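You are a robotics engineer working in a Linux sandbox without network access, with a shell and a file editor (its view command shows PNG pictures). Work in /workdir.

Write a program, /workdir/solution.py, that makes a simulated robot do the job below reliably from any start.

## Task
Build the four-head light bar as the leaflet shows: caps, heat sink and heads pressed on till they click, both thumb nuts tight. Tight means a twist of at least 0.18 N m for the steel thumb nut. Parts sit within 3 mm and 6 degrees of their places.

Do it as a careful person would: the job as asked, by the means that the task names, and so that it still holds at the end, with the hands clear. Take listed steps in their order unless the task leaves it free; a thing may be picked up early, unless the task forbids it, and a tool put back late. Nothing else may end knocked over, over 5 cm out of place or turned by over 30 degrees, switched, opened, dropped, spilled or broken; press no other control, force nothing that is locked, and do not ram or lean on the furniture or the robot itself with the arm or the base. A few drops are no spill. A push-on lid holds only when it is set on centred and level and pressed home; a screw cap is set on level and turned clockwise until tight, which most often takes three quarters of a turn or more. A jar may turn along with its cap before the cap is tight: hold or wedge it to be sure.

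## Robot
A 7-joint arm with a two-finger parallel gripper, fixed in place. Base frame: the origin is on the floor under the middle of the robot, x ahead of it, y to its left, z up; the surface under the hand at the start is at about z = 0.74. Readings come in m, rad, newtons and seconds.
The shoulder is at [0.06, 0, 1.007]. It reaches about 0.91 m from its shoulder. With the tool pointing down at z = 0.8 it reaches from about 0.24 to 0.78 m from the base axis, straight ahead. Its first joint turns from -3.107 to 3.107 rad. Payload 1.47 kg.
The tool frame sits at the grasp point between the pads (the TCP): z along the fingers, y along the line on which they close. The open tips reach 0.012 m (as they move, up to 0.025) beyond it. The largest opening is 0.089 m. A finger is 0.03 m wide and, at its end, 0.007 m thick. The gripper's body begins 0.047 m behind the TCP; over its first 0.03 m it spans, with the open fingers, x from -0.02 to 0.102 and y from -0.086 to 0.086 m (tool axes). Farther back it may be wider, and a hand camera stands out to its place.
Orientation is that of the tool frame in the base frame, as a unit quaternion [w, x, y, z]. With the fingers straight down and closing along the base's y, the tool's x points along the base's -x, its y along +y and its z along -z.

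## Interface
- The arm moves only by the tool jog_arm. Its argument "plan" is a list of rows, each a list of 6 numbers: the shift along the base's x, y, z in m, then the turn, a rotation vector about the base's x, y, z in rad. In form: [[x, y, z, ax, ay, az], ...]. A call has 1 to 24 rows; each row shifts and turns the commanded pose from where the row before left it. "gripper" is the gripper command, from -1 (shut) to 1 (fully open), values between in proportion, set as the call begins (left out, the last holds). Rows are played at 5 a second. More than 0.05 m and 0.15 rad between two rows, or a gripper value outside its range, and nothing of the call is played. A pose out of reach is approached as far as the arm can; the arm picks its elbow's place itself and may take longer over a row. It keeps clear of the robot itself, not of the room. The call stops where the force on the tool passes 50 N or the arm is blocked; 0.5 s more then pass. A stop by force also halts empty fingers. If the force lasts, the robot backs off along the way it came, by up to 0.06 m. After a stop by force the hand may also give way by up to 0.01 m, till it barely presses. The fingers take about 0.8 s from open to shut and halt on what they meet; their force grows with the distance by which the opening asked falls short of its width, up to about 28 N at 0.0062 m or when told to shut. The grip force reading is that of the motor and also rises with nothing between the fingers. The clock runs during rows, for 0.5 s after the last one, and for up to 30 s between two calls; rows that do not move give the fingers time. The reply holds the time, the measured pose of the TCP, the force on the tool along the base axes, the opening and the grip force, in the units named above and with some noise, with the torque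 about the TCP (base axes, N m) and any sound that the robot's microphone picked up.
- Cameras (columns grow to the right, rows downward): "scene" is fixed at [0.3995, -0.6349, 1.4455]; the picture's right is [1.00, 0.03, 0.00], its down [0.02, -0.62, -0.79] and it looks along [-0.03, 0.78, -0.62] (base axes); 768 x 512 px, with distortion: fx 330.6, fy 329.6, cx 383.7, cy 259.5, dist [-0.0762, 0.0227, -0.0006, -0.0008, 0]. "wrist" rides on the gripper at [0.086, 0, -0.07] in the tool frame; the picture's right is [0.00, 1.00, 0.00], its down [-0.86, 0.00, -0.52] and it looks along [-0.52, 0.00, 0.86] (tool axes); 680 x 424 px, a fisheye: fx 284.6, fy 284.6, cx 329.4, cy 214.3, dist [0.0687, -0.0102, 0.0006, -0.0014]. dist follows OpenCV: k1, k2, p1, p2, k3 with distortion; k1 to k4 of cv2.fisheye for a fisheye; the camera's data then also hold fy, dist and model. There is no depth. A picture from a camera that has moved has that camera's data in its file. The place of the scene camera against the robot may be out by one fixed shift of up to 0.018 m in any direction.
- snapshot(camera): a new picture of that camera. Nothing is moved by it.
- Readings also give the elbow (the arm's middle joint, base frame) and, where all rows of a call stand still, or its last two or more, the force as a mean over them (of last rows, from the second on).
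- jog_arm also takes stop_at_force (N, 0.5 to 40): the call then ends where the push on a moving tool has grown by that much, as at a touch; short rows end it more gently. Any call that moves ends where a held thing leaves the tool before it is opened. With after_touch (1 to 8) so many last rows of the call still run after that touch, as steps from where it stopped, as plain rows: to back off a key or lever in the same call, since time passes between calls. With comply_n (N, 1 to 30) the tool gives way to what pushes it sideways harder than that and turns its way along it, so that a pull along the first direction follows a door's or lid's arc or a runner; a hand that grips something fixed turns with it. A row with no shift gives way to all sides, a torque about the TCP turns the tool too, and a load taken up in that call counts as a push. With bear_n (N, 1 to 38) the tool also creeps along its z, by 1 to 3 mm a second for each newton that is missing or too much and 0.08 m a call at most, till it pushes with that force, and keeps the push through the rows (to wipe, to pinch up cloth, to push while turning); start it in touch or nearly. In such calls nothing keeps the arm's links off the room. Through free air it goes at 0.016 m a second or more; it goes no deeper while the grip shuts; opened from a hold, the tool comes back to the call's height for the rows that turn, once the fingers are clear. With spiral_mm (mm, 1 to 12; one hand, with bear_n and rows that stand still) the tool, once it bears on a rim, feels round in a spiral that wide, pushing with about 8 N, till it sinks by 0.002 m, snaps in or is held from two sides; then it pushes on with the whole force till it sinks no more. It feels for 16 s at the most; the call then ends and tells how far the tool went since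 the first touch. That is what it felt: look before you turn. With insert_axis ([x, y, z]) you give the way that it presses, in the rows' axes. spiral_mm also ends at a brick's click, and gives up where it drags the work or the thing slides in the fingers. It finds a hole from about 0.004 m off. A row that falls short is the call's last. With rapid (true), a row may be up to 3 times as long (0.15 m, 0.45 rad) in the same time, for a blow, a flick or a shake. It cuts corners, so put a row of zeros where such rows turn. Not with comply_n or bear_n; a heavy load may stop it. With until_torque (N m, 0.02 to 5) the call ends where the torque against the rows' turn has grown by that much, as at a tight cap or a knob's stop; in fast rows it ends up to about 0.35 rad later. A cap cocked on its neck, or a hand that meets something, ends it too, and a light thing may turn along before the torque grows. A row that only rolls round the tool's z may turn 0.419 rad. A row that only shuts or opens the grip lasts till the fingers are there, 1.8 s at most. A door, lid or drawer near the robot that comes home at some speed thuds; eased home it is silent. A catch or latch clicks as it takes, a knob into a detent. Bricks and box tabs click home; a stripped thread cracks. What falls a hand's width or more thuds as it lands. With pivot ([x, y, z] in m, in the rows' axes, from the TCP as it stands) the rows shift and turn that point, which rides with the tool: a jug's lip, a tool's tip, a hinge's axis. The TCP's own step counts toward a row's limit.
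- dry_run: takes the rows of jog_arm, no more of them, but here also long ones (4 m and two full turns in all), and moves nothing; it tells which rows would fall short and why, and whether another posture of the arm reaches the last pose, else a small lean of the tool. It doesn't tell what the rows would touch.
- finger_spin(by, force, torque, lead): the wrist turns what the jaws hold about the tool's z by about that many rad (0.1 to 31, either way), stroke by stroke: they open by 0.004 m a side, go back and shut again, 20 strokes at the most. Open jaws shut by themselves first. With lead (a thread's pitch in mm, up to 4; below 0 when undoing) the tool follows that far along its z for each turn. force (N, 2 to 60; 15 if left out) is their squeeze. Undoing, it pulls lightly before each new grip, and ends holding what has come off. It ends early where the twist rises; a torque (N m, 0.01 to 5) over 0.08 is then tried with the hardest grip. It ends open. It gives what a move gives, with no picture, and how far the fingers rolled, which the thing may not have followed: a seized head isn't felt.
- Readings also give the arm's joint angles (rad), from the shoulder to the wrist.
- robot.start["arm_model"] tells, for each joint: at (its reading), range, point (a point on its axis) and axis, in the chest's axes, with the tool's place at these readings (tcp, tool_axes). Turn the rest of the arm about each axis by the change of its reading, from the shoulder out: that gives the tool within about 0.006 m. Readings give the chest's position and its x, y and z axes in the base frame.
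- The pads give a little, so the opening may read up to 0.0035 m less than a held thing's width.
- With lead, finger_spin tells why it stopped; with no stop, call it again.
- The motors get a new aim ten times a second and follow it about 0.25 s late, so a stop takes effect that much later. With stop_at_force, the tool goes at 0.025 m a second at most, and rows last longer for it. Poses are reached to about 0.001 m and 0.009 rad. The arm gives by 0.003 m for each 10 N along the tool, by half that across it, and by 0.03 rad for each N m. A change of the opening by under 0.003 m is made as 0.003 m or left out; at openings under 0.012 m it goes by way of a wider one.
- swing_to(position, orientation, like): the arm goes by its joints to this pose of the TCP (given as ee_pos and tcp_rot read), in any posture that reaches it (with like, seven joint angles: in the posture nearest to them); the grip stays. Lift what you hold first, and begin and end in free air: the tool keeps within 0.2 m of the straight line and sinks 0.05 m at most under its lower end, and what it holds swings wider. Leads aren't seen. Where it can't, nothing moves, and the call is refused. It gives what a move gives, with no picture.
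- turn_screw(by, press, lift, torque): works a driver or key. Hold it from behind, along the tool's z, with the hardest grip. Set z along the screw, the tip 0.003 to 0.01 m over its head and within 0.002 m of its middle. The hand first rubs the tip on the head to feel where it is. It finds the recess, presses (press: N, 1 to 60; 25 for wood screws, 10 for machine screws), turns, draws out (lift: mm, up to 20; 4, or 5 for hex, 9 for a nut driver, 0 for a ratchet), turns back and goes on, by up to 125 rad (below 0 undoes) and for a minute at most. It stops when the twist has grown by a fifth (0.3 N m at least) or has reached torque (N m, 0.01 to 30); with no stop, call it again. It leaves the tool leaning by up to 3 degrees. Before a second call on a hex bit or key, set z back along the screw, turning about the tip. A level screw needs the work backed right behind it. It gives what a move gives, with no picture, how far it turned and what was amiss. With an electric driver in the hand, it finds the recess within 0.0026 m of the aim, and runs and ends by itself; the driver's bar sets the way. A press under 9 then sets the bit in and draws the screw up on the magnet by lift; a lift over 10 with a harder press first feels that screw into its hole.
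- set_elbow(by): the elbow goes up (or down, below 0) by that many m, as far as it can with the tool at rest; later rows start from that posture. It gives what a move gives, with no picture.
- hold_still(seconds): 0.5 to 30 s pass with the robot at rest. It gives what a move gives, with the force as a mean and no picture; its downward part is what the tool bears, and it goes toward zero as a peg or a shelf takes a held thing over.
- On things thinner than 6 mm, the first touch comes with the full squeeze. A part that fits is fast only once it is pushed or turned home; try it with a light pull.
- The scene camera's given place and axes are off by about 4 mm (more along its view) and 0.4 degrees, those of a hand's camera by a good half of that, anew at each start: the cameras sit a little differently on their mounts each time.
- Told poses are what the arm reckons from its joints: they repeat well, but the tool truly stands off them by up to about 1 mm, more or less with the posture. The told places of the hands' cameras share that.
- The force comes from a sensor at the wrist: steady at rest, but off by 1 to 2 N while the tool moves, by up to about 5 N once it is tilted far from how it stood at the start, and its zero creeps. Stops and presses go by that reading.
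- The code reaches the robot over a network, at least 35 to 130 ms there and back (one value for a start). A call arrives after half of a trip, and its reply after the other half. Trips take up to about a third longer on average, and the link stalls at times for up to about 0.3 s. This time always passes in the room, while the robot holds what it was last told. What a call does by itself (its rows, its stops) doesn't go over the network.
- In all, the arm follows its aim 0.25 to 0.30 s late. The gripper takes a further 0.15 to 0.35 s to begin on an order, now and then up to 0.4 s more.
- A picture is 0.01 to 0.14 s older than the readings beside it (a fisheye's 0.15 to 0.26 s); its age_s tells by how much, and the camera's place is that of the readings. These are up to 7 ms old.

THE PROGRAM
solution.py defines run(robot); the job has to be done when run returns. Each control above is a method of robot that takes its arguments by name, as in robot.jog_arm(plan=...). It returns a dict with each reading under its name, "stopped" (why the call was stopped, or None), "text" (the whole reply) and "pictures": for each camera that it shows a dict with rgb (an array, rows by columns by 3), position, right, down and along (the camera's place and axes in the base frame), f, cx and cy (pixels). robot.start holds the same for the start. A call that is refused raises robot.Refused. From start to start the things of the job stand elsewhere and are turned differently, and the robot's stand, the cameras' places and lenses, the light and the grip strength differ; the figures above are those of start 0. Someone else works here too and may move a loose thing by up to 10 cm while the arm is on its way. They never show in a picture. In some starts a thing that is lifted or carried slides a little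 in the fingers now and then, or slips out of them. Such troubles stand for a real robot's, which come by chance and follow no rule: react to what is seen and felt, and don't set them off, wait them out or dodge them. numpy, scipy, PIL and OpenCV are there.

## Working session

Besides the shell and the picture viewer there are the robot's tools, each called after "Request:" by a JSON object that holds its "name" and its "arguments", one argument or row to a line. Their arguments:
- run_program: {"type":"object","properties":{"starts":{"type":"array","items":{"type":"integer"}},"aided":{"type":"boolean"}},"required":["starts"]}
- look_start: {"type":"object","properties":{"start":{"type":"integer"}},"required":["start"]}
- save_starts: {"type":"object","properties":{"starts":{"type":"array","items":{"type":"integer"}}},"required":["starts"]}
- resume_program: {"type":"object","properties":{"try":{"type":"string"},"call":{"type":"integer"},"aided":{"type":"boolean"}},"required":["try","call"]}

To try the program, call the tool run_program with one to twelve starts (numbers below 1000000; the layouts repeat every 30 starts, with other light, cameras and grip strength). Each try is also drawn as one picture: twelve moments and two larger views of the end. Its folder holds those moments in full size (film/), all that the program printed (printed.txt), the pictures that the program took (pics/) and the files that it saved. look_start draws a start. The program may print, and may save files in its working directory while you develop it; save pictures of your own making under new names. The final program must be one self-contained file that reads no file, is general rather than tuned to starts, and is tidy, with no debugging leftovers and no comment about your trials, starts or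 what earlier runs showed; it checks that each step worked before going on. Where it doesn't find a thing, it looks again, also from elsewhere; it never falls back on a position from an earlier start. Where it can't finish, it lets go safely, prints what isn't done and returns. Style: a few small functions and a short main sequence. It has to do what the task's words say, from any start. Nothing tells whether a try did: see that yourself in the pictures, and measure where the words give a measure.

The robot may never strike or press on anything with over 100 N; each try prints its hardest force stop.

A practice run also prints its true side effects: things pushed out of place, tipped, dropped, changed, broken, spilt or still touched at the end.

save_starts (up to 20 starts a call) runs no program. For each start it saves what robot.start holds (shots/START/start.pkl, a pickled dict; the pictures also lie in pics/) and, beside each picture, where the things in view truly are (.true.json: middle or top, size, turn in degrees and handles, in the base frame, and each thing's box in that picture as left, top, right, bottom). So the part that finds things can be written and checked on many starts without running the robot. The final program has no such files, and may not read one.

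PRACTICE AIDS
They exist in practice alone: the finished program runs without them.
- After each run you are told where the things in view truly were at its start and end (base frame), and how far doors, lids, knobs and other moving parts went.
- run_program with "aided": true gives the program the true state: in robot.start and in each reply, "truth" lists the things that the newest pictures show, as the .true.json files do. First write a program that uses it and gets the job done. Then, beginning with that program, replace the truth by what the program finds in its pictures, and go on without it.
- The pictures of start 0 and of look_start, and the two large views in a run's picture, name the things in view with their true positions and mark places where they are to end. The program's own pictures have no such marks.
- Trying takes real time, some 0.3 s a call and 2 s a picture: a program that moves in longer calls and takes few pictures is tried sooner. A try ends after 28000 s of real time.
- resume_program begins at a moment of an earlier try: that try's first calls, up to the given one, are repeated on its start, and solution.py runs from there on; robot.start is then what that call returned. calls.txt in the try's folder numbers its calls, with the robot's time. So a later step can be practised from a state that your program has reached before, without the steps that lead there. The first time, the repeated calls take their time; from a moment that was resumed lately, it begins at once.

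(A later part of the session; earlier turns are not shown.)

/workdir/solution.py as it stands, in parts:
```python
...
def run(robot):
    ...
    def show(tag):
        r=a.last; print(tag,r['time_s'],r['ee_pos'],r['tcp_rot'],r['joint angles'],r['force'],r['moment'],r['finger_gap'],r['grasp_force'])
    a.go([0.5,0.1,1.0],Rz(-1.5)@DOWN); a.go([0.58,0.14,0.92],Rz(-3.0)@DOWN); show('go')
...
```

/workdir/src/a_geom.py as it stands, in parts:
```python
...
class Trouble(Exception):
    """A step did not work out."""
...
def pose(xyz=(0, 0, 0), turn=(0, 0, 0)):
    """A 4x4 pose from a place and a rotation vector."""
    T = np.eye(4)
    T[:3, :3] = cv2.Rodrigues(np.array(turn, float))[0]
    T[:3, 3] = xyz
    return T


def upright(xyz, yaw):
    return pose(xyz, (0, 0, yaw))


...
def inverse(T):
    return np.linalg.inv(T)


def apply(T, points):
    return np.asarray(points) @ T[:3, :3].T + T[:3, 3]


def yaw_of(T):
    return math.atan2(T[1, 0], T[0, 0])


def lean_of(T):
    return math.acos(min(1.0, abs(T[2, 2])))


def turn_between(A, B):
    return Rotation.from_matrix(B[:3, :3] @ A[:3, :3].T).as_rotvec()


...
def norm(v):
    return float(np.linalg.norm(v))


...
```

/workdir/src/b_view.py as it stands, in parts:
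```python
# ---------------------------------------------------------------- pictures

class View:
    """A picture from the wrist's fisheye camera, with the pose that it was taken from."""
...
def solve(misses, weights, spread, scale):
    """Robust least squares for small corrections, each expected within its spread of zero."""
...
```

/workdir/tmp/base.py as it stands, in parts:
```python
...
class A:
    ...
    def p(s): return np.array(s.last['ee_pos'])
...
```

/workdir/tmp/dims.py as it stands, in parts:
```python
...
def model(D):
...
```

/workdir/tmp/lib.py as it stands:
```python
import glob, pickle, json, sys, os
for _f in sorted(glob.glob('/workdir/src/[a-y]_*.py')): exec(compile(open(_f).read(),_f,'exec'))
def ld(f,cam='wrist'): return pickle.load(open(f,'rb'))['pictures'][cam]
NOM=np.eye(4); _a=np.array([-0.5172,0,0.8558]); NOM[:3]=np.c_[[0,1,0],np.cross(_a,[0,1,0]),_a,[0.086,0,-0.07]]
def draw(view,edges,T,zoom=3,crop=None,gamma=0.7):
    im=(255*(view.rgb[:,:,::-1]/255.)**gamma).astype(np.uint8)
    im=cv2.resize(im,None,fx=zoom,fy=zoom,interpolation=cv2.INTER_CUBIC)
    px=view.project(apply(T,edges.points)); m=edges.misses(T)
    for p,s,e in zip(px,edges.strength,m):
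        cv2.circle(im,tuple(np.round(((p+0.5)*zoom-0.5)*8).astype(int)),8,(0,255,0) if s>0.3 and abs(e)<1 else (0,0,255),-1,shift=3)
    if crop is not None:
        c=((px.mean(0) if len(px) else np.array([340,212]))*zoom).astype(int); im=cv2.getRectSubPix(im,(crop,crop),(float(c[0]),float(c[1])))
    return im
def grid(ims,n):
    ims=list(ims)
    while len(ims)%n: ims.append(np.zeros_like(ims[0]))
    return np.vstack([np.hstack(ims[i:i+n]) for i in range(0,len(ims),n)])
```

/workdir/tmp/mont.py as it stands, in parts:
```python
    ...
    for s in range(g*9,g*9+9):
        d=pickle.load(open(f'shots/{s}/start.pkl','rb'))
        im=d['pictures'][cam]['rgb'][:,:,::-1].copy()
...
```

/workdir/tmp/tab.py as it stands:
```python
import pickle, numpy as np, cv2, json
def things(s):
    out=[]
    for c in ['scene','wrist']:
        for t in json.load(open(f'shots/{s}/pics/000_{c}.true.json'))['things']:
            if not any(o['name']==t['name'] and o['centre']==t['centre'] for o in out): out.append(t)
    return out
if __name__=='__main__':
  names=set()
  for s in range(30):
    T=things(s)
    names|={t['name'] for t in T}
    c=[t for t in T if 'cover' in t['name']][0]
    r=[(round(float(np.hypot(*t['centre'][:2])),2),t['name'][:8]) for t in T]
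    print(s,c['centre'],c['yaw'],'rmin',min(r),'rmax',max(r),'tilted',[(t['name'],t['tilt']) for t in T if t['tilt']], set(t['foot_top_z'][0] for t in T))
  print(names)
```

```bash
cd /workdir; python3 - <<'E'
import sys; sys.path.insert(0,'/workdir/tmp')
from tab import *
for s in (21,):
    for t in things(s): print(t['name'],t['centre'],t['yaw'])
import pickle
d=pickle.load(open('shots/21/start.pkl','rb')); print(d['ee_pos'],d['joint angles'])
for s in range(30): print(s,pickle.load(open(f'shots/{s}/start.pkl','rb'))['joint angles'],end=' | ')
ims=[]
for s in range(9,30):
    d=pickle.load(open(f'shots/{s}/start.pkl','rb'))
    im=d['pictures']['wrist']['rgb'][::-1,::-1,::-1].copy()
    im=cv2.resize(im,None,fx=0.75,fy=0.75,interpolation=cv2.INTER_AREA)
    cv2.putText(im,str(s),(5,25),0,0.9,(0,0,255),2)
    ims.append(im)
ims=ims[:20]
cv2.imwrite('tmp/l.png',np.vstack([np.hstack(ims[i*4:i*4+4]) for i in range(5)]))
E
```

```text
white spacer sleeve [0.322, 0.159, 0.754] -7.0
white spacer sleeve [0.357, 0.07, 0.754] -27.0
white spacer sleeve [0.324, 0.24, 0.754] 158.0
white spacer sleeve [0.33, -0.358, 0.754] 74.0
tilt motor [0.733, 0.268, 0.757] 142.0
tilt motor [0.5, 0.179, 0.757] -123.0
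small control board [0.476, 0.327, 0.746] -157.0
long bar cover [0.662, -0.13, 0.776] -90.0
blue stud cap [0.378, -0.199, 0.747] -140.0
blue stud cap [0.305, 0.003, 0.747] -22.0
blue stud cap [0.478, -0.468, 0.747] 120.0
blue stud cap [0.396, -0.419, 0.747] 79.0
heat sink [0.392, -0.367, 0.749] -137.0
steel thumb nut [0.418, 0.142, 0.747] -88.0
steel thumb nut [0.327, -0.136, 0.747] -46.0
pixel head [0.352, -0.297, 0.765] 130.0
[0.4505, 0.1054, 1.0301] [0.995, -0.321, -0.639, 2.117, -0.195, 1.292, -2.705]
0 [1.089, -0.564, -0.499, 2.304, -0.265, 1.351, -2.424] | 1 [-0.674, -0.304, 0.157, 2.119, 0.049, 1.323, 2.608] | 2 [-0.759, -0.237, 0.215, 1.929, 0.051, 1.445, 2.587] | 3 [0.953, -0.248, -0.368, 2.098, -0.093, 1.278, -2.52] | 4 [-1.562, -0.993, 0.927, 2.224, 0.74, 1.641, 2.274] | 5 [1.264, -0.438, -0.649, 2.117, -0.264, 1.389, -2.433] | 6 [0.766, -0.204, -0.045, 1.854, -0.009, 1.492, -2.419] | 7 [1.497, -0.654, -0.983, 1.981, -0.532, 1.564, -2.517] | 8 [1.51, -0.749, -1.037, 2.194, -0.634, 1.424, -2.416] | 9 [1.187, -0.667, -0.641, 2.183, -0.38, 1.525, -2.468] | 10 [-0.771, -0.243, 0.262, 2.098, 0.061, 1.279, 2.599] | 11 [1.566, -0.541, -1.058, 1.862, -0.466, 1.567, -2.564] | 12 [1.463, -0.777, -1.049, 2.164, -0.66, 1.461, -2.487] | 13 [1.667, -0.506, -1.19, 1.925, -0.471, 1.436, -2.548] | 14 [-0.702, -0.253, 0.424, 2.176, 0.112, 1.199, 2.808] | 15 [-0.654, -0.335, 0.175, 2.04, 0.058, 1.431, 2.644] | 16 [1.333, -0.895, -0.682, 2.159, -0.522, 1.728, -2.37] | 17 [0.932, -0.543, 0.016, 2.41, 0.009, 1.274, -2.196] | 18 [1.478, -0.698, -1.127, 2.053, -0.625, 1.461, -2.601] | 19 [0.56, -0.066, 0.009, 2.012, 0.0, 1.197, -2.574] | 20 [-0.799, -0.269, 0.372, 2.056, 0.099, 1.337, 2.679] | 21 [0.995, -0.321, -0.639, 2.117, -0.195, 1.292, -2.705] | 22 [0.92, -0.323, -0.67, 2.171,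 -0.209, 1.232, -2.796] | 23 [-0.616, 0.021, -0.051, 1.824, 0.002, 1.297, 2.475] | 24 [0.792, 0.038, 0.024, 1.74, 0.0, 1.363, -2.325] | 25 [-1.95, -0.855, 1.323, 1.857, 0.819, 1.562, 2.388] | 26 [1.15, 0.072, 0.0, 1.621, 0.0, 1.45, -1.991] | 27 [-0.866, -0.211, 0.478, 1.979, 0.099, 1.353, 2.724] | 28 [1.504, -0.48, -0.956, 2.101, -0.396, 1.349, -2.443] | 29 [1.005, 0.003, 0.024, 1.658, 0.0, 1.482, -2.112] | 
```

View /workdir/tmp/l.png

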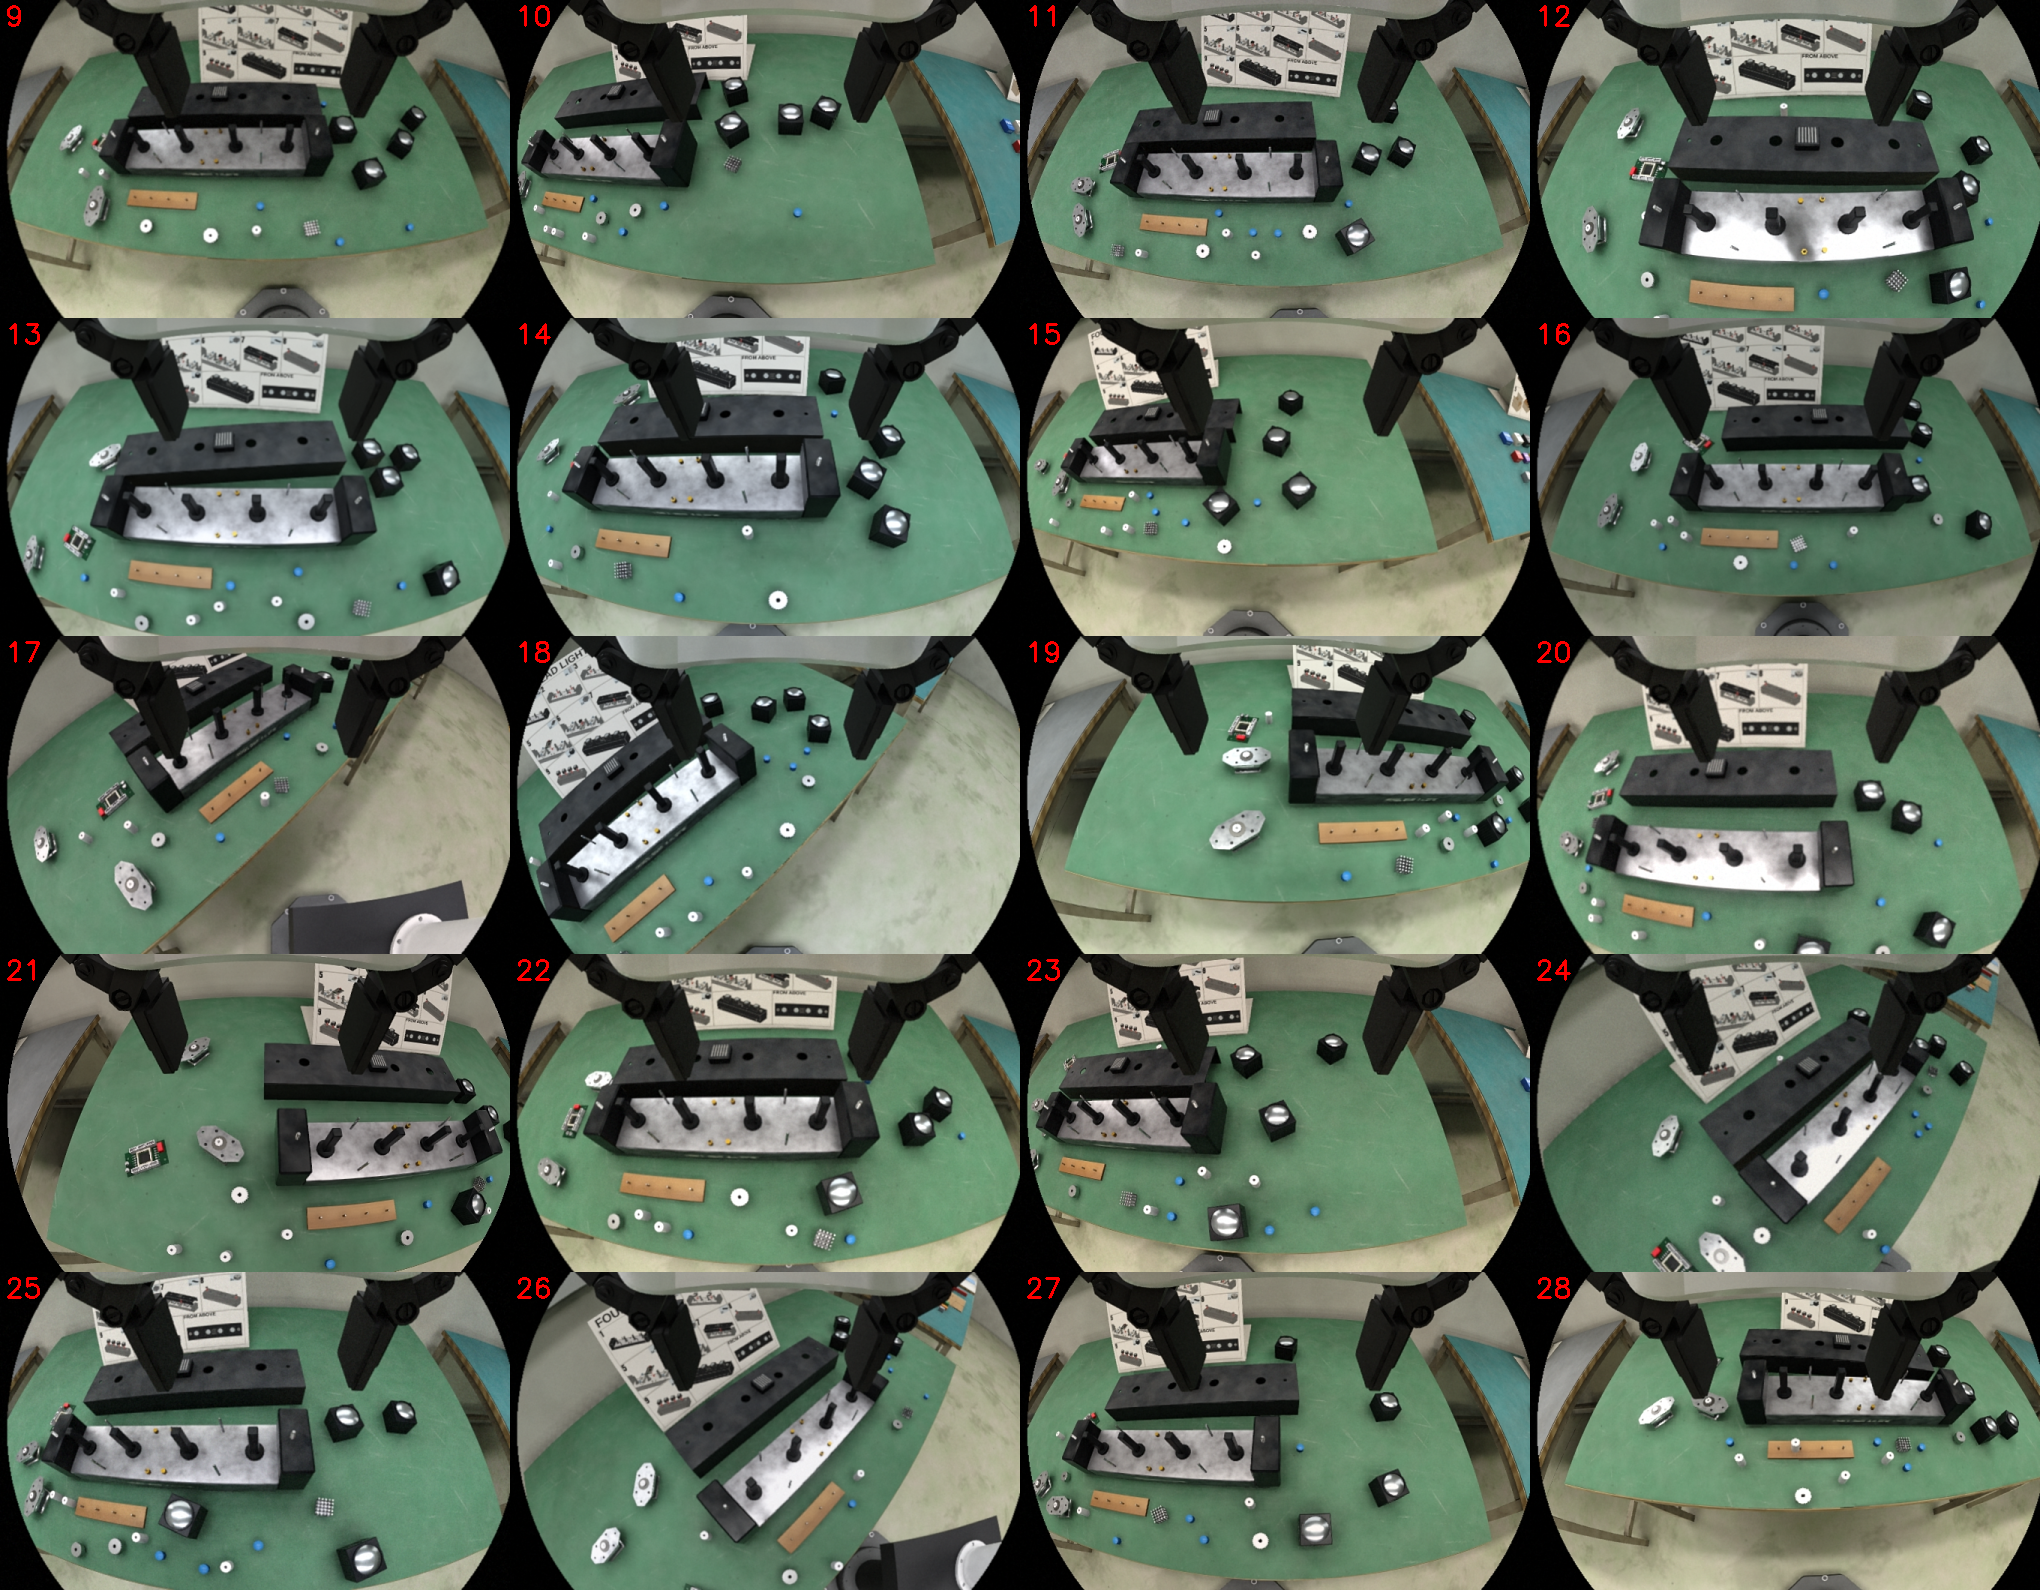

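```bash
cd /workdir/src; cat > c_arm.py <<'E'
# ---------------------------------------------------------------- the arm

MAX_GAP = 0.089
STILL = [0.0] * 6


def tip_depth(gap):
    """How far the finger tips reach beyond the TCP at this opening."""
    return math.sqrt(0.055 ** 2 - (gap / 2 - 0.009) ** 2) - 0.030


def hand_solids(gap):
    """Boxes around the fingers, their links, the gripper's body and the camera, in the tool frame."""
    tip, half = tip_depth(gap) / MM, gap / 2 / MM
    solids = [box(44, 104, -80, -47), box(80, 104, -160, -75), box(90, 44, -125, -47, x=59)]
    for side in (-1, 1):
        for wide, thick, low, high in ((31, 7.5, 0, 14), (31, 13, 12, 42), (26, 24, 42, 54),
                                       (24, 42, 54, 95)):
            solids.append(box(wide, thick, tip - high, tip - low, y=side * (half + thick / 2)))
    return solids


class Arm:
    """The robot's readings and its moves, by poses instead of rows."""

    def __init__(self, robot):
        self.robot = robot
        self.model = robot.start["arm_model"]
        self.chest = np.array(robot.start["chest position"])
        self.shoulder = self.chest + self.model["point"][1]
        self.mount = np.eye(4)
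        self.read(robot.start)
        self.camera = inverse(self.tool) @ View(robot.start["pictures"]["wrist"]).told

    def read(self, reply):
        w, x, y, z = reply["tcp_rot"]
        self.tool = pose(reply["ee_pos"], Rotation.from_quat([x, y, z, w]).as_rotvec())
        self.joints = np.array(reply["joint angles"])
        self.gap = reply["finger_gap"]
        self.force = np.array(reply.get("mean force", reply["force"]))
        self.reply = reply
        return reply

    @property
    def tcp(self):
        return self.tool[:3, 3]

    def forward(self, joints):
        """The tool's pose at these joint angles, and its motion for a turn of each joint."""
        T, lines = np.eye(4), []
        for angle, at, point, axis in zip(joints, *(self.model[k] for k in ("at", "point", "axis"))):
            point, axis = self.chest + point, np.array(axis)
            lines.append((apply(T, point), T[:3, :3] @ axis))
            T = T @ pose(point, axis * (angle - at)) @ pose(-point)
        home = pose(self.chest + self.model["tcp"])
        home[:3, :3] = np.transpose(self.model["tool_axes"])
        T = T @ home
        points, axes = np.transpose(lines, (1, 0, 2))
        return T, np.c_[np.cross(axes, T[:3, 3] - points), axes].T

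    def polar(self, T):
        """Bearing and distance from the shoulder's axis, height, lean and roll of a tool pose."""
        x, y, _ = T[:3, 3] - self.shoulder
        bearing = math.atan2(y, x)
        local = upright((0, 0, 0), -bearing) @ T
        axis = np.cross(-UP, local[:3, 2])
        lean = axis * lean_of(T) / max(norm(axis), 1e-9)
        roll = yaw_of(pose(turn=-lean) @ local)
        return np.array([bearing, math.hypot(x, y), T[2, 3], lean[0], lean[1], roll])

    def from_polar(self, bearing, distance, z, lean_x, lean_y, roll):
        return (upright(self.shoulder * (1, 1, 0), bearing) @ pose((distance, 0, z), (lean_x, lean_y, 0))
                @ upright((0, 0, 0), roll + math.pi) @ FINGERS_DOWN)

    def posture(self, T):
        """Joint angles with the elbow up that reach T with some reserve, or None."""
        bearing, *_, roll = self.polar(T)
        joints, free = np.array([bearing, 0.5, 0, 1.5, 0, 1.0, -roll]), [0, 1, 3, 4, 5, 6]
        for _ in range(30):
            now, slopes = self.forward(joints)
            miss = np.r_[T[:3, 3] - now[:3, 3], turn_between(now, T)]
            if norm(miss) < 5e-4:
                low, high = np.transpose(self.model["range"])
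                fits = np.all((joints > low + 0.15) & (joints < high - 0.15))
                return joints if fits and joints[3] > 0.68 and joints[5] > 0.12 else None
            J = slopes[:, free]
            joints[free] += np.clip(np.linalg.solve(J.T @ J + 1e-4 * np.eye(6), J.T @ miss), -0.4, 0.4)
        return None

    def jog(self, rows, **options):
        for first in range(0, len(rows), 24):
            plan = [[float(v) for v in row] for row in rows[first:first + 24]]
            if self.read(self.robot.jog_arm(plan=plan, **options))["stopped"]:
                return True
        return False

    def follow(self, place, step, **options):
        """Move along place(0..1), easing in and out. True if the move was stopped."""
        def rows(count):
            poses = [place(0.5 * t + 0.25 - 0.25 * math.cos(math.pi * t))
                     for t in np.linspace(0, 1, count + 1)]
            return np.array([np.r_[b[:3, 3] - a[:3, 3], turn_between(a, b)]
                             for a, b in zip(poses, poses[1:])])
        probe = 16 * rows(16)
        need = max(np.linalg.norm(probe[:, :3], axis=1).max() / step,
                   np.linalg.norm(probe[:, 3:], axis=1).max() / 0.14)
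        return self.jog(rows(math.ceil(need + 1e-6)), **options)

    def line_to(self, goal, step=0.03, **options):
        start = self.tool
        shift, turn = goal[:3, 3] - start[:3, 3], turn_between(start, goal)
        return self.follow(lambda t: pose(start[:3, 3] + t * shift, t * turn) @ pose(-start[:3, 3]) @ start,
                           step, **options)

    def arc_to(self, goal, step=0.045):
        """Move round the shoulder, rolling the way that the wrist allows."""
        start, end = self.polar(self.tool), self.polar(goal)
        if self.follow(lambda t: self.from_polar(*(start + t * (end - start))), step):
            raise Trouble(f"the arm was stopped on its way: {self.reply['stopped']}")

    def swing_to(self, goal):
        x, y, z, w = Rotation.from_matrix(goal[:3, :3]).as_quat()
        self.read(self.robot.swing_to(position=goal[:3, 3].tolist(), orientation=[w, x, y, z],
                                      like=self.posture(goal).tolist()))

    def set_gap(self, gap):
        self.jog([STILL], gripper=float(np.clip(2 * gap / MAX_GAP - 1, -1, 1)))

    def look(self, held=()):
        picture = self.robot.snapshot(camera="wrist")["pictures"]["wrist"]
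        return View(picture, self.mount, [apply(self.tool, s) for s in [*hand_solids(self.gap), *held]])


E
cd ../tmp; cat > build.sh <<'E'
#!/bin/bash
# usage: build.sh main_file
cat /workdir/src/[a-y]_*.py "$@" > /workdir/solution.py
E
chmod +x build.sh; python3 - <<'E'
from lib import *
class R: pass
for s in range(0,30,3):
    r=R(); r.start=pickle.load(open(f'../shots/{s}/start.pkl','rb')); a=Arm(r)
    print(s,(a.camera[:3,3]*1e3).round(1),a.camera[:3,2].round(4),a.camera[:3,0].round(4), (a.forward(a.joints)[0]-a.tool)[:3,3].round(4), abs(a.from_polar(*a.polar(a.tool))-a.tool).max().round(6))
import time
t=time.time()
for lean in (0,.2,.4,.6,.8,1.0):
  for z in (0.77,0.85,0.95,1.03):
    ok=[d for d in np.arange(0.14,0.95,0.01) if a.posture(a.from_polar(0.3,d,z,0,-lean,0)) is not None]
    print(lean,z,round(ok[0],2),round(ok[-1],2),a.posture(a.from_polar(0.3,ok[-1],z,0,-lean,0)).round(2))
print(time.time()-t)
E
```

```text
0 [ 85.5   0.2 -70.3] [-5.172e-01  3.000e-04  8.558e-01] [-0.0013  1.     -0.0011] [ 0.0002 -0.0003  0.0004] 0.0
3 [ 85.3   0.5 -70.4] [-0.5168  0.0011  0.8561] [ 1.1e-03  1.0e+00 -7.0e-04] [ 0.0002 -0.0002  0.0001] 0.0
6 [ 86.1   0.4 -70.3] [-0.5178 -0.0009  0.8555] [-0.0017  1.     -0.    ] [-0.0006 -0.0001  0.    ] 0.0
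9 [ 86.2   0.4 -70.2] [-0.518   0.002   0.8554] [ 3.0e-04  1.0e+00 -2.1e-03] [-0.0004 -0.0003 -0.    ] 0.0
12 [ 85.6   0.2 -70.5] [-5.167e-01  6.000e-04  8.562e-01] [-0.0017  1.     -0.0016] [ 0.0004 -0.0003  0.0004] 0.0
15 [ 86.2   0.  -70.5] [-0.5182 -0.0011  0.8552] [-1.5e-03  1.0e+00  5.0e-04] [-0.0001 -0.0002  0.0004] 0.0
18 [ 86.1  -0.1 -70.5] [-5.178e-01 -1.000e-04  8.555e-01] [8.e-04 1.e+00 6.e-04] [-0.0002  0.0001 -0.0002] 0.0
21 [ 85.5   0.  -70.4] [-0.5178  0.002   0.8556] [ 0.0014  1.     -0.0015] [-0.0005 -0.     -0.0004] 0.0
24 [ 85.9   0.3 -70.3] [-5.185e-01 -4.000e-04  8.551e-01] [4.e-04 1.e+00 6.e-04] [-0.     -0.0003  0.0002] 0.0
27 [ 85.4  -0.2 -70.3] [-5.160e-01 -1.000e-04  8.565e-01] [-1.2e-03  1.0e+00 -6.0e-04] [-0.0006 -0.0006 -0.0003] 0.0
0 0.77 0.26 0.71 [0.3  1.15 0.   0.83 0.   1.17 0.  ]
0 0.85 0.24 0.71 [0.3  1.08 0.   0.73 0.   1.34 0.  ]
0 0.95 0.14 0.69 [0.3  0.94 0.   0.68 0.   1.52 0.  ]
0 1.03 0.14 0.65 [0.3  0.72 0.   0.83 0.   1.59 0.  ]
0.2 0.77 0.38 0.76 [0.3  1.2  0.   0.79 0.   0.95 0.  ]
0.2 0.85 0.29 0.76 [0.3  1.11 0.   0.73 0.   1.11 0.  ]
0.2 0.95 0.18 0.74 [0.3  0.94 0.   0.74 0.   1.26 0.  ]
0.2 1.03 0.14 0.71 [0.3  0.79 0.   0.78 0.   1.38 0.  ]
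0.4 0.77 0.61 0.8 [0.3  1.23 0.   0.81 0.   0.7  0.  ]
0.4 0.85 0.34 0.8 [0.3  1.1  0.   0.82 0.   0.82 0.  ]
0.4 0.95 0.28 0.79 [0.3  0.99 0.   0.74 0.   1.01 0.  ]
0.4 1.03 0.14 0.76 [0.3  0.8  0.   0.84 0.   1.1  0.  ]
0.6 0.77 0.76 0.84 [0.3  1.36 0.   0.68 0.   0.5  0.  ]
0.6 0.85 0.7 0.84 [0.3  1.19 0.   0.77 0.   0.58 0.  ]
0.6 0.95 0.35 0.83 [0.3  1.01 0.   0.8  0.   0.73 0.  ]
0.6 1.03 0.19 0.81 [0.3  0.87 0.   0.82 0.   0.85 0.  ]
0.8 0.77 0.85 0.86 [0.3  1.41 0.   0.71 0.   0.22 0.  ]
0.8 0.85 0.83 0.87 [0.3  1.29 0.   0.71 0.   0.34 0.  ]
0.8 0.95 0.77 0.87 [0.3  1.15 0.   0.68 0.   0.51 0.  ]
0.8 1.03 0.35 0.85 [0.3  0.95 0.   0.81 0.   0.58 0.  ]Traceback (most recent call last):
  File "<stdin>", line 11, in <module>
IndexError: list index out of range
```

```bash
cd /workdir/src; sed -i 's/ and joints\[5\] > 0.12 else/ else/' c_arm.py; cd ../tmp; cat > m_survey.py <<'E'
import pickle, time
def run(robot):
    arm=Arm(robot); t0=time.time()
    rec=[]
    def shot():
        arm.jog([STILL])
        r=robot.snapshot(camera='wrist'); p=r['pictures']['wrist']
        rec.append(dict(pic=p,tool=arm.tool,gap=arm.gap,joints=arm.joints,truth=r.get('truth')))
        c=inverse(arm.tool)@View(p).told
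        print(len(rec),round(time.time()-t0,1),arm.reply['time_s'],arm.polar(arm.tool).round(2),arm.joints,(c[:3,3]*1e3).round(1),p['age_s'])
    arm.swing_to(arm.from_polar(0,0.5,1.2,0,-0.5,0)); shot()
    B=np.radians(np.arange(-50,91,20))
    for b in B: arm.arc_to(arm.from_polar(b,0.70,1.02,0,-0.5,0)); shot()
    for b in np.radians(np.arange(90,-61,-30)): arm.arc_to(arm.from_polar(b,0.38,1.0,0,-0.4,0)); shot()
    pickle.dump(rec,open('rec.pkl','wb'))
E
./build.sh m_survey.py
```

```text
(no output)
```

Request:
{"name": "run_program", "arguments": {
  "starts": [2,7],
  "aided": true
}}

```text
start 2: the program ran to its end; ended at 47 s after 45 calls; force stops 0; side effects: none; picture: runs/007_start2/film.png
truly, at the start (base frame, m): white spacer sleeve middle [0.449, 0.103, 0.754], turned 58.0 degrees; white spacer sleeve middle [0.426, 0.151, 0.747], turned -175.0 degrees; white spacer sleeve middle [0.401, 0.083, 0.754], turned -100.0 degrees; white spacer sleeve middle [0.405, 0.401, 0.754], turned 64.0 degrees; tilt motor middle [0.415, 0.491, 0.757], turned -137.0 degrees; tilt motor middle [0.492, 0.607, 0.757], turned -123.0 degrees; small control board middle [0.646, 0.635, 0.746], turned 147.0 degrees; long bar cover middle [0.68, 0.253, 0.776], turned -95.0 degrees; blue stud cap middle [0.439, -0.048, 0.747], turned 96.0 degrees; blue stud cap middle [0.526, -0.208, 0.747], turned 115.0 degrees; blue stud cap middle [0.634, -0.129, 0.747], turned 77.0 degrees; blue stud cap middle [0.412, 0.119, 0.747], turned 139.0 degrees; heat sink middle [0.349, 0.377, 0.749], turned -49.0 degrees; steel thumb nut middle [0.38, 0.012, 0.747], turned 46.0 degrees; steel thumb nut middle [0.43, -0.187, 0.747], turned -58.0 degrees; pixel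 head middle [0.419, -0.111, 0.765], turned 119.0 degrees
truly, at the end (base frame, m): white spacer sleeve middle [0.449, 0.103, 0.754], turned 58.0 degrees; white spacer sleeve middle [0.426, 0.151, 0.747], turned -175.0 degrees; white spacer sleeve middle [0.401, 0.083, 0.754], turned -100.0 degrees; white spacer sleeve middle [0.405, 0.401, 0.754], turned 64.0 degrees; tilt motor middle [0.415, 0.491, 0.757], turned -137.0 degrees; tilt motor middle [0.492, 0.607, 0.757], turned -123.0 degrees; small control board middle [0.646, 0.635, 0.746], turned 147.0 degrees; long bar cover middle [0.68, 0.253, 0.776], turned -95.0 degrees; blue stud cap middle [0.439, -0.048, 0.747], turned 96.0 degrees; blue stud cap middle [0.526, -0.208, 0.747], turned 115.0 degrees; blue stud cap middle [0.634, -0.129, 0.747], turned 77.0 degrees; blue stud cap middle [0.412, 0.119, 0.747], turned 139.0 degrees; heat sink middle [0.349, 0.377, 0.749], turned -49.0 degrees; steel thumb nut middle [0.38, 0.012, 0.747], turned 46.0 degrees; steel thumb nut middle [0.43, -0.187, 0.747], turned -58.0 degrees; pixel head middle [0.419, -0.111, 0.765], turned 119.0 degrees
1 5.6 4.6 [ 0.   0.5  1.2 -0.  -0.5 -0. ] [ 0.    -0.276  0.002  1.85   0.     1.063  0.   ] [ 85.8   0.4 -70. ] 0.213
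2 11.8 9.5 [-0.87  0.7   1.02  0.   -0.5  -0.  ] [-0.567  0.45  -0.38   1.513  0.25   0.717 -0.145] [ 86.   -0.2 -70. ] 0.208
3 15.8 12.4 [-0.52  0.7   1.02 -0.   -0.5  -0.  ] [-0.314  0.431 -0.257  1.522  0.159  0.702 -0.093] [ 86.2   0.  -70.1] 0.206
4 20.8 15.3 [-0.17  0.7   1.02 -0.   -0.5   0.  ] [-0.073  0.422 -0.124  1.525  0.077  0.696 -0.045] [ 85.8  -0.  -70.1] 0.217
5 24.8 18.2 [ 0.17  0.7   1.02 -0.01 -0.5  -0.01] [ 0.171  0.421  0.007  1.525 -0.01   0.695  0.01 ] [ 86.    0.5 -70. ] 0.215
6 29.9 21.1 [ 0.52  0.7   1.02  0.   -0.5   0.  ] [ 0.407  0.424  0.143  1.525 -0.087  0.698  0.049] [ 85.8   0.3 -70.3] 0.226
7 34.3 24.0 [ 0.87  0.7   1.02  0.   -0.5   0.  ] [ 0.651  0.435  0.274  1.518 -0.171  0.71   0.101] [ 85.8   0.6 -70.1] 0.227
8 39.4 26.9 [ 1.22  0.7   1.02 -0.   -0.5   0.  ] [ 0.902  0.45   0.396  1.515 -0.257  0.719  0.152] [ 85.5   0.8 -70.2] 0.214
9 43.6 29.8 [ 1.57  0.7   1.02  0.   -0.5  -0.  ] [ 1.159  0.471  0.517  1.511 -0.34   0.73   0.201] [ 85.5   0.4 -70.4] 0.225
10 48.9 33.3 [ 1.57  0.38  1.    0.01 -0.4   0.  ] [ 1.143 -0.668  0.389  2.625  0.391  0.773 -0.302] [ 85.4   0.3 -70.5] 0.229
11 53.5 36.1 [ 1.05  0.38  1.    0.   -0.4   0.01] [ 0.782 -0.644  0.244  2.637  0.241  0.742 -0.187] [ 85.7   0.7 -70.2] 0.226
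12 59.4 38.8 [ 0.52  0.38  1.   -0.01 -0.4  -0.01] [ 0.415 -0.63   0.105  2.642  0.087  0.724 -0.059] [ 85.9   0.6 -70.2] 0.212
13 64.8 41.5 [-0.    0.38  1.    0.01 -0.4   0.  ] [ 0.065 -0.623 -0.063  2.635 -0.049  0.733  0.033] [ 86.    0.  -69.8] 0.233
14 70.1 44.2 [-0.52  0.38  1.   -0.   -0.4  -0.  ] [-0.3   -0.634 -0.204  2.632 -0.201  0.745  0.155] [ 86.   0. -70.] 0.23
15 74.5 46.9 [-1.05  0.38  1.    0.   -0.41 -0.  ] [-0.663 -0.668 -0.354  2.637 -0.349  0.756  0.265] [ 86.   -0.2 -70.6] 0.207

start 7: the program ran to its end; ended at 47 s after 45 calls; force stops 0; side effects: none; picture: runs/007_start7/film.png
truly, at the start (base frame, m): white spacer sleeve middle [0.242, 0.479, 0.754], turned 160.0 degrees; white spacer sleeve middle [0.399, 0.185, 0.76], turned 28.0 degrees; white spacer sleeve middle [0.262, 0.336, 0.754], turned 138.0 degrees; white spacer sleeve middle [0.213, 0.365, 0.754], turned 171.0 degrees; tilt motor middle [0.281, 0.726, 0.757], turned 98.0 degrees; tilt motor middle [0.188, 0.665, 0.757], turned -63.0 degrees; small control board middle [0.039, 0.549, 0.746], turned -108.0 degrees; long bar cover middle [0.548, 0.407, 0.776], turned -45.0 degrees; blue stud cap middle [0.52, 0.555, 0.747], turned -37.0 degrees; blue stud cap middle [0.643, -0.043, 0.747], turned -57.0 degrees; blue stud cap middle [0.425, 0.087, 0.747], turned -57.0 degrees; blue stud cap middle [0.67, 0.027, 0.747], turned 161.0 degrees; heat sink middle [0.464, 0.159, 0.749], turned 92.0 degrees; steel thumb nut middle [0.269, 0.521, 0.747], turned -157.0 degrees; steel thumb nut middle [0.723, 0.179, 0.747], turned 174.0 degrees; pixel head middle [0.863, 0.163, 0.765], turned 172.0 degrees
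truly, at the end (base frame, m): white spacer sleeve middle [0.242, 0.479, 0.754], turned 160.0 degrees; white spacer sleeve middle [0.399, 0.185, 0.76], turned 28.0 degrees; white spacer sleeve middle [0.262, 0.336, 0.754], turned 138.0 degrees; white spacer sleeve middle [0.213, 0.365, 0.754], turned 171.0 degrees; tilt motor middle [0.281, 0.726, 0.757], turned 98.0 degrees; tilt motor middle [0.188, 0.665, 0.757], turned -63.0 degrees; small control board middle [0.039, 0.549, 0.746], turned -108.0 degrees; long bar cover middle [0.548, 0.407, 0.776], turned -45.0 degrees; blue stud cap middle [0.52, 0.555, 0.747], turned -37.0 degrees; blue stud cap middle [0.643, -0.043, 0.747], turned -57.0 degrees; blue stud cap middle [0.425, 0.087, 0.747], turned -57.0 degrees; blue stud cap middle [0.67, 0.027, 0.747], turned 161.0 degrees; heat sink middle [0.464, 0.159, 0.749], turned 92.0 degrees; steel thumb nut middle [0.269, 0.521, 0.747], turned -157.0 degrees; steel thumb nut middle [0.723, 0.179, 0.747], turned 174.0 degrees; pixel head middle [0.863, 0.163, 0.765], turned 172.0 degrees
1 6.6 4.5 [ 0.   0.5  1.2  0.  -0.5  0. ] [ 0.01  -0.271 -0.009  1.845  0.     1.066 -0.002] [ 86.    0.5 -70.3] 0.182
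2 12.5 9.4 [-0.87  0.7   1.02  0.   -0.49 -0.  ] [-0.562  0.45  -0.387  1.511  0.251  0.723 -0.145] [ 85.9   0.3 -70.6] 0.21
3 17.3 12.5 [-0.52  0.7   1.02 -0.   -0.51 -0.  ] [-0.309  0.429 -0.264  1.532  0.164  0.688 -0.093] [ 85.7   0.4 -70.1] 0.18
4 22.3 15.3 [-0.17  0.7   1.02 -0.   -0.49  0.  ] [-0.07   0.428 -0.129  1.515  0.08   0.709 -0.051] [ 85.6   0.5 -70.5] 0.185
5 26.4 18.2 [ 0.17  0.7   1.02  0.   -0.5  -0.01] [ 0.171  0.419  0.003  1.525 -0.002  0.693  0.003] [ 85.6   0.4 -70.2] 0.209
6 31.7 21.3 [ 0.52  0.7   1.02 -0.   -0.5   0.  ] [ 0.412  0.426  0.138  1.522 -0.087  0.703  0.047] [ 85.3   0.3 -70.2] 0.206
7 36.2 24.2 [ 0.87  0.7   1.02  0.   -0.5   0.  ] [ 0.654  0.433  0.269  1.525 -0.168  0.7    0.096] [ 85.4   0.5 -70.1] 0.197
8 41.4 27.1 [ 1.22  0.7   1.02 -0.   -0.5  -0.01] [ 0.909  0.449  0.389  1.518 -0.258  0.71   0.159] [ 85.3   0.5 -70.4] 0.188
9 45.5 30.0 [ 1.57  0.7   1.02  0.   -0.5   0.  ] [ 1.162  0.471  0.513  1.51  -0.335  0.733  0.195] [ 85.3   0.2 -70.5] 0.192
10 51.5 33.6 [ 1.57  0.38  1.    0.   -0.4   0.  ] [ 1.14  -0.67   0.391  2.625  0.389  0.775 -0.298] [ 85.1  -0.2 -70.8] 0.191
11 55.7 36.3 [ 1.05  0.38  1.   -0.   -0.4   0.  ] [ 0.778 -0.644  0.25   2.634  0.236  0.749 -0.182] [ 85.7   0.1 -70.6] 0.183
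12 62.5 39.0 [ 0.52  0.38  1.    0.   -0.4   0.  ] [ 0.421 -0.627  0.096  2.639  0.094  0.728 -0.072] [ 85.5   0.5 -70.3] 0.184
13 67.3 41.7 [ 0.    0.38  1.    0.   -0.41  0.  ] [ 0.061 -0.632 -0.058  2.649 -0.052  0.716  0.037] [ 85.9   0.5 -70.3] 0.209
14 72.8 44.4 [-0.52  0.38  1.   -0.   -0.4  -0.  ] [-0.302 -0.634 -0.206  2.632 -0.197  0.744  0.154] [ 86.4   0.5 -70.1] 0.211
15 77.3 47.1 [-1.05  0.38  1.   -0.   -0.39  0.  ] [-0.66  -0.658 -0.353  2.625 -0.346  0.771  0.264] [ 86.    0.5 -70. ] 0.179
```

```bash
cd /workdir; ls runs
```

```text
002_start1
004_start0
005_start0
006_start0
007_start2
007_start7
```

```bash
cd /workdir/tmp; python3 - <<'E'
from lib import *
np.set_printoptions(precision=2,suppress=True,linewidth=200)
class R: pass
r=R(); r.start=pickle.load(open('../shots/2/start.pkl','rb')); a=Arm(r)
rec=pickle.load(open('../runs/007_start2/rec.pkl','rb'))
def d(A,B): return np.r_[A[:3,3]-B[:3,3],turn_between(B,A)]*1e3
for x in rec:
    q=np.round(x['joints']/np.radians(.1))*np.radians(.1)
    F=a.forward(q)[0]; c=View(x['pic']).told@inverse(NOM)
    print(d(x['tool'],F),d(c,F),d(c,x['tool']))
ims=[cv2.resize(x['pic']['rgb'][:,:,::-1],None,fx=.75,fy=.75,interpolation=cv2.INTER_AREA) for x in rec]
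cv2.imwrite('l.png',grid(ims,4))
E
```

```text
[ 0.14 -0.76 -0.09  0.46  0.87 -1.65] [ 0.18 -1.15 -0.27  0.35 -0.98 -2.15] [ 0.04 -0.39 -0.18 -0.11 -1.85 -0.5 ]
[-0.15 -0.13 -0.28  0.97  1.07  0.51] [ 0.08 -0.08 -0.35  0.11 -0.03  0.07] [ 0.23  0.05 -0.07 -0.86 -1.1  -0.44]
[-0.01  0.06 -1.11  2.04  1.68 -0.13] [ 0.24 -0.06 -0.96  1.71 -0.02 -0.47] [ 0.25 -0.11  0.15 -0.32 -1.7  -0.35]
[ 0.13 -0.34 -0.16  0.04 -0.11  0.81] [ 0.04 -0.35 -0.21 -0.7  -0.86 -0.02] [-0.09 -0.01 -0.05 -0.74 -0.75 -0.83]
[ 0.24 -0.78  0.26 -1.94 -0.18 -3.47] [ 0.46 -1.17  0.22 -0.22 -1.02 -1.88] [ 0.22 -0.4  -0.05  1.72 -0.84  1.58]
[ 0.53 -0.09  0.55  1.21 -1.57  0.6 ] [ 0.47 -0.46  0.72  1.56 -2.36 -0.35] [-0.06 -0.36  0.16  0.35 -0.79 -0.95]
[ 0.12  0.04  0.29  0.5  -1.83  1.29] [ 0.34 -0.49  0.3   0.69 -1.81  0.1 ] [ 0.22 -0.54  0.01  0.19  0.01 -1.19]
[-0.64  0.38 -0.16 -0.06 -1.58  2.22] [-0.15 -0.25 -0.27  0.83 -1.12  1.82] [ 0.48 -0.63 -0.1   0.89  0.46 -0.39]
[-0.22 -0.1  -0.5  -1.03 -0.45  1.41] [ 0.17 -0.63 -0.46  0.24 -0.7   1.14] [ 0.4  -0.53  0.05  1.26 -0.25 -0.26]
[ 0.34 -0.48 -0.22  0.02  0.71 -0.97] [ 0.76 -1.19  0.02  0.12 -0.48 -1.12] [ 0.42 -0.71  0.24  0.1  -1.2  -0.15]
[ 0.31 -0.26  0.12 -0.48 -0.55  1.79] [ 0.76 -0.86  0.11 -0.38 -1.24  0.1 ] [ 0.46 -0.6  -0.    0.09 -0.69 -1.7 ]
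[-0.26  0.01 -0.82 -0.84  0.73 -0.38] [-0.12 -0.57 -0.72 -0.12  0.95  0.47] [ 0.15 -0.58  0.1   0.71  0.22  0.86]
[ 0.25 -0.21  0.06  0.25 -1.13 -0.72] [ 0.26 -0.28 -0.13  0.11 -0.96 -0.08] [ 0.01 -0.08 -0.19 -0.14  0.17  0.64]
[ 0.09 -0.15 -0.12 -0.59 -1.34 -0.11] [ 0.02 -0.01 -0.09  0.2  -1.12 -0.97] [-0.06  0.14  0.03  0.79  0.22 -0.86]
[ 0.02 -0.23 -0.08  0.72  0.65 -0.75] [ 0.15 -0.07  0.38 -0.46 -0.07  0.13] [ 0.12  0.15  0.46 -1.18 -0.73  0.88]
```

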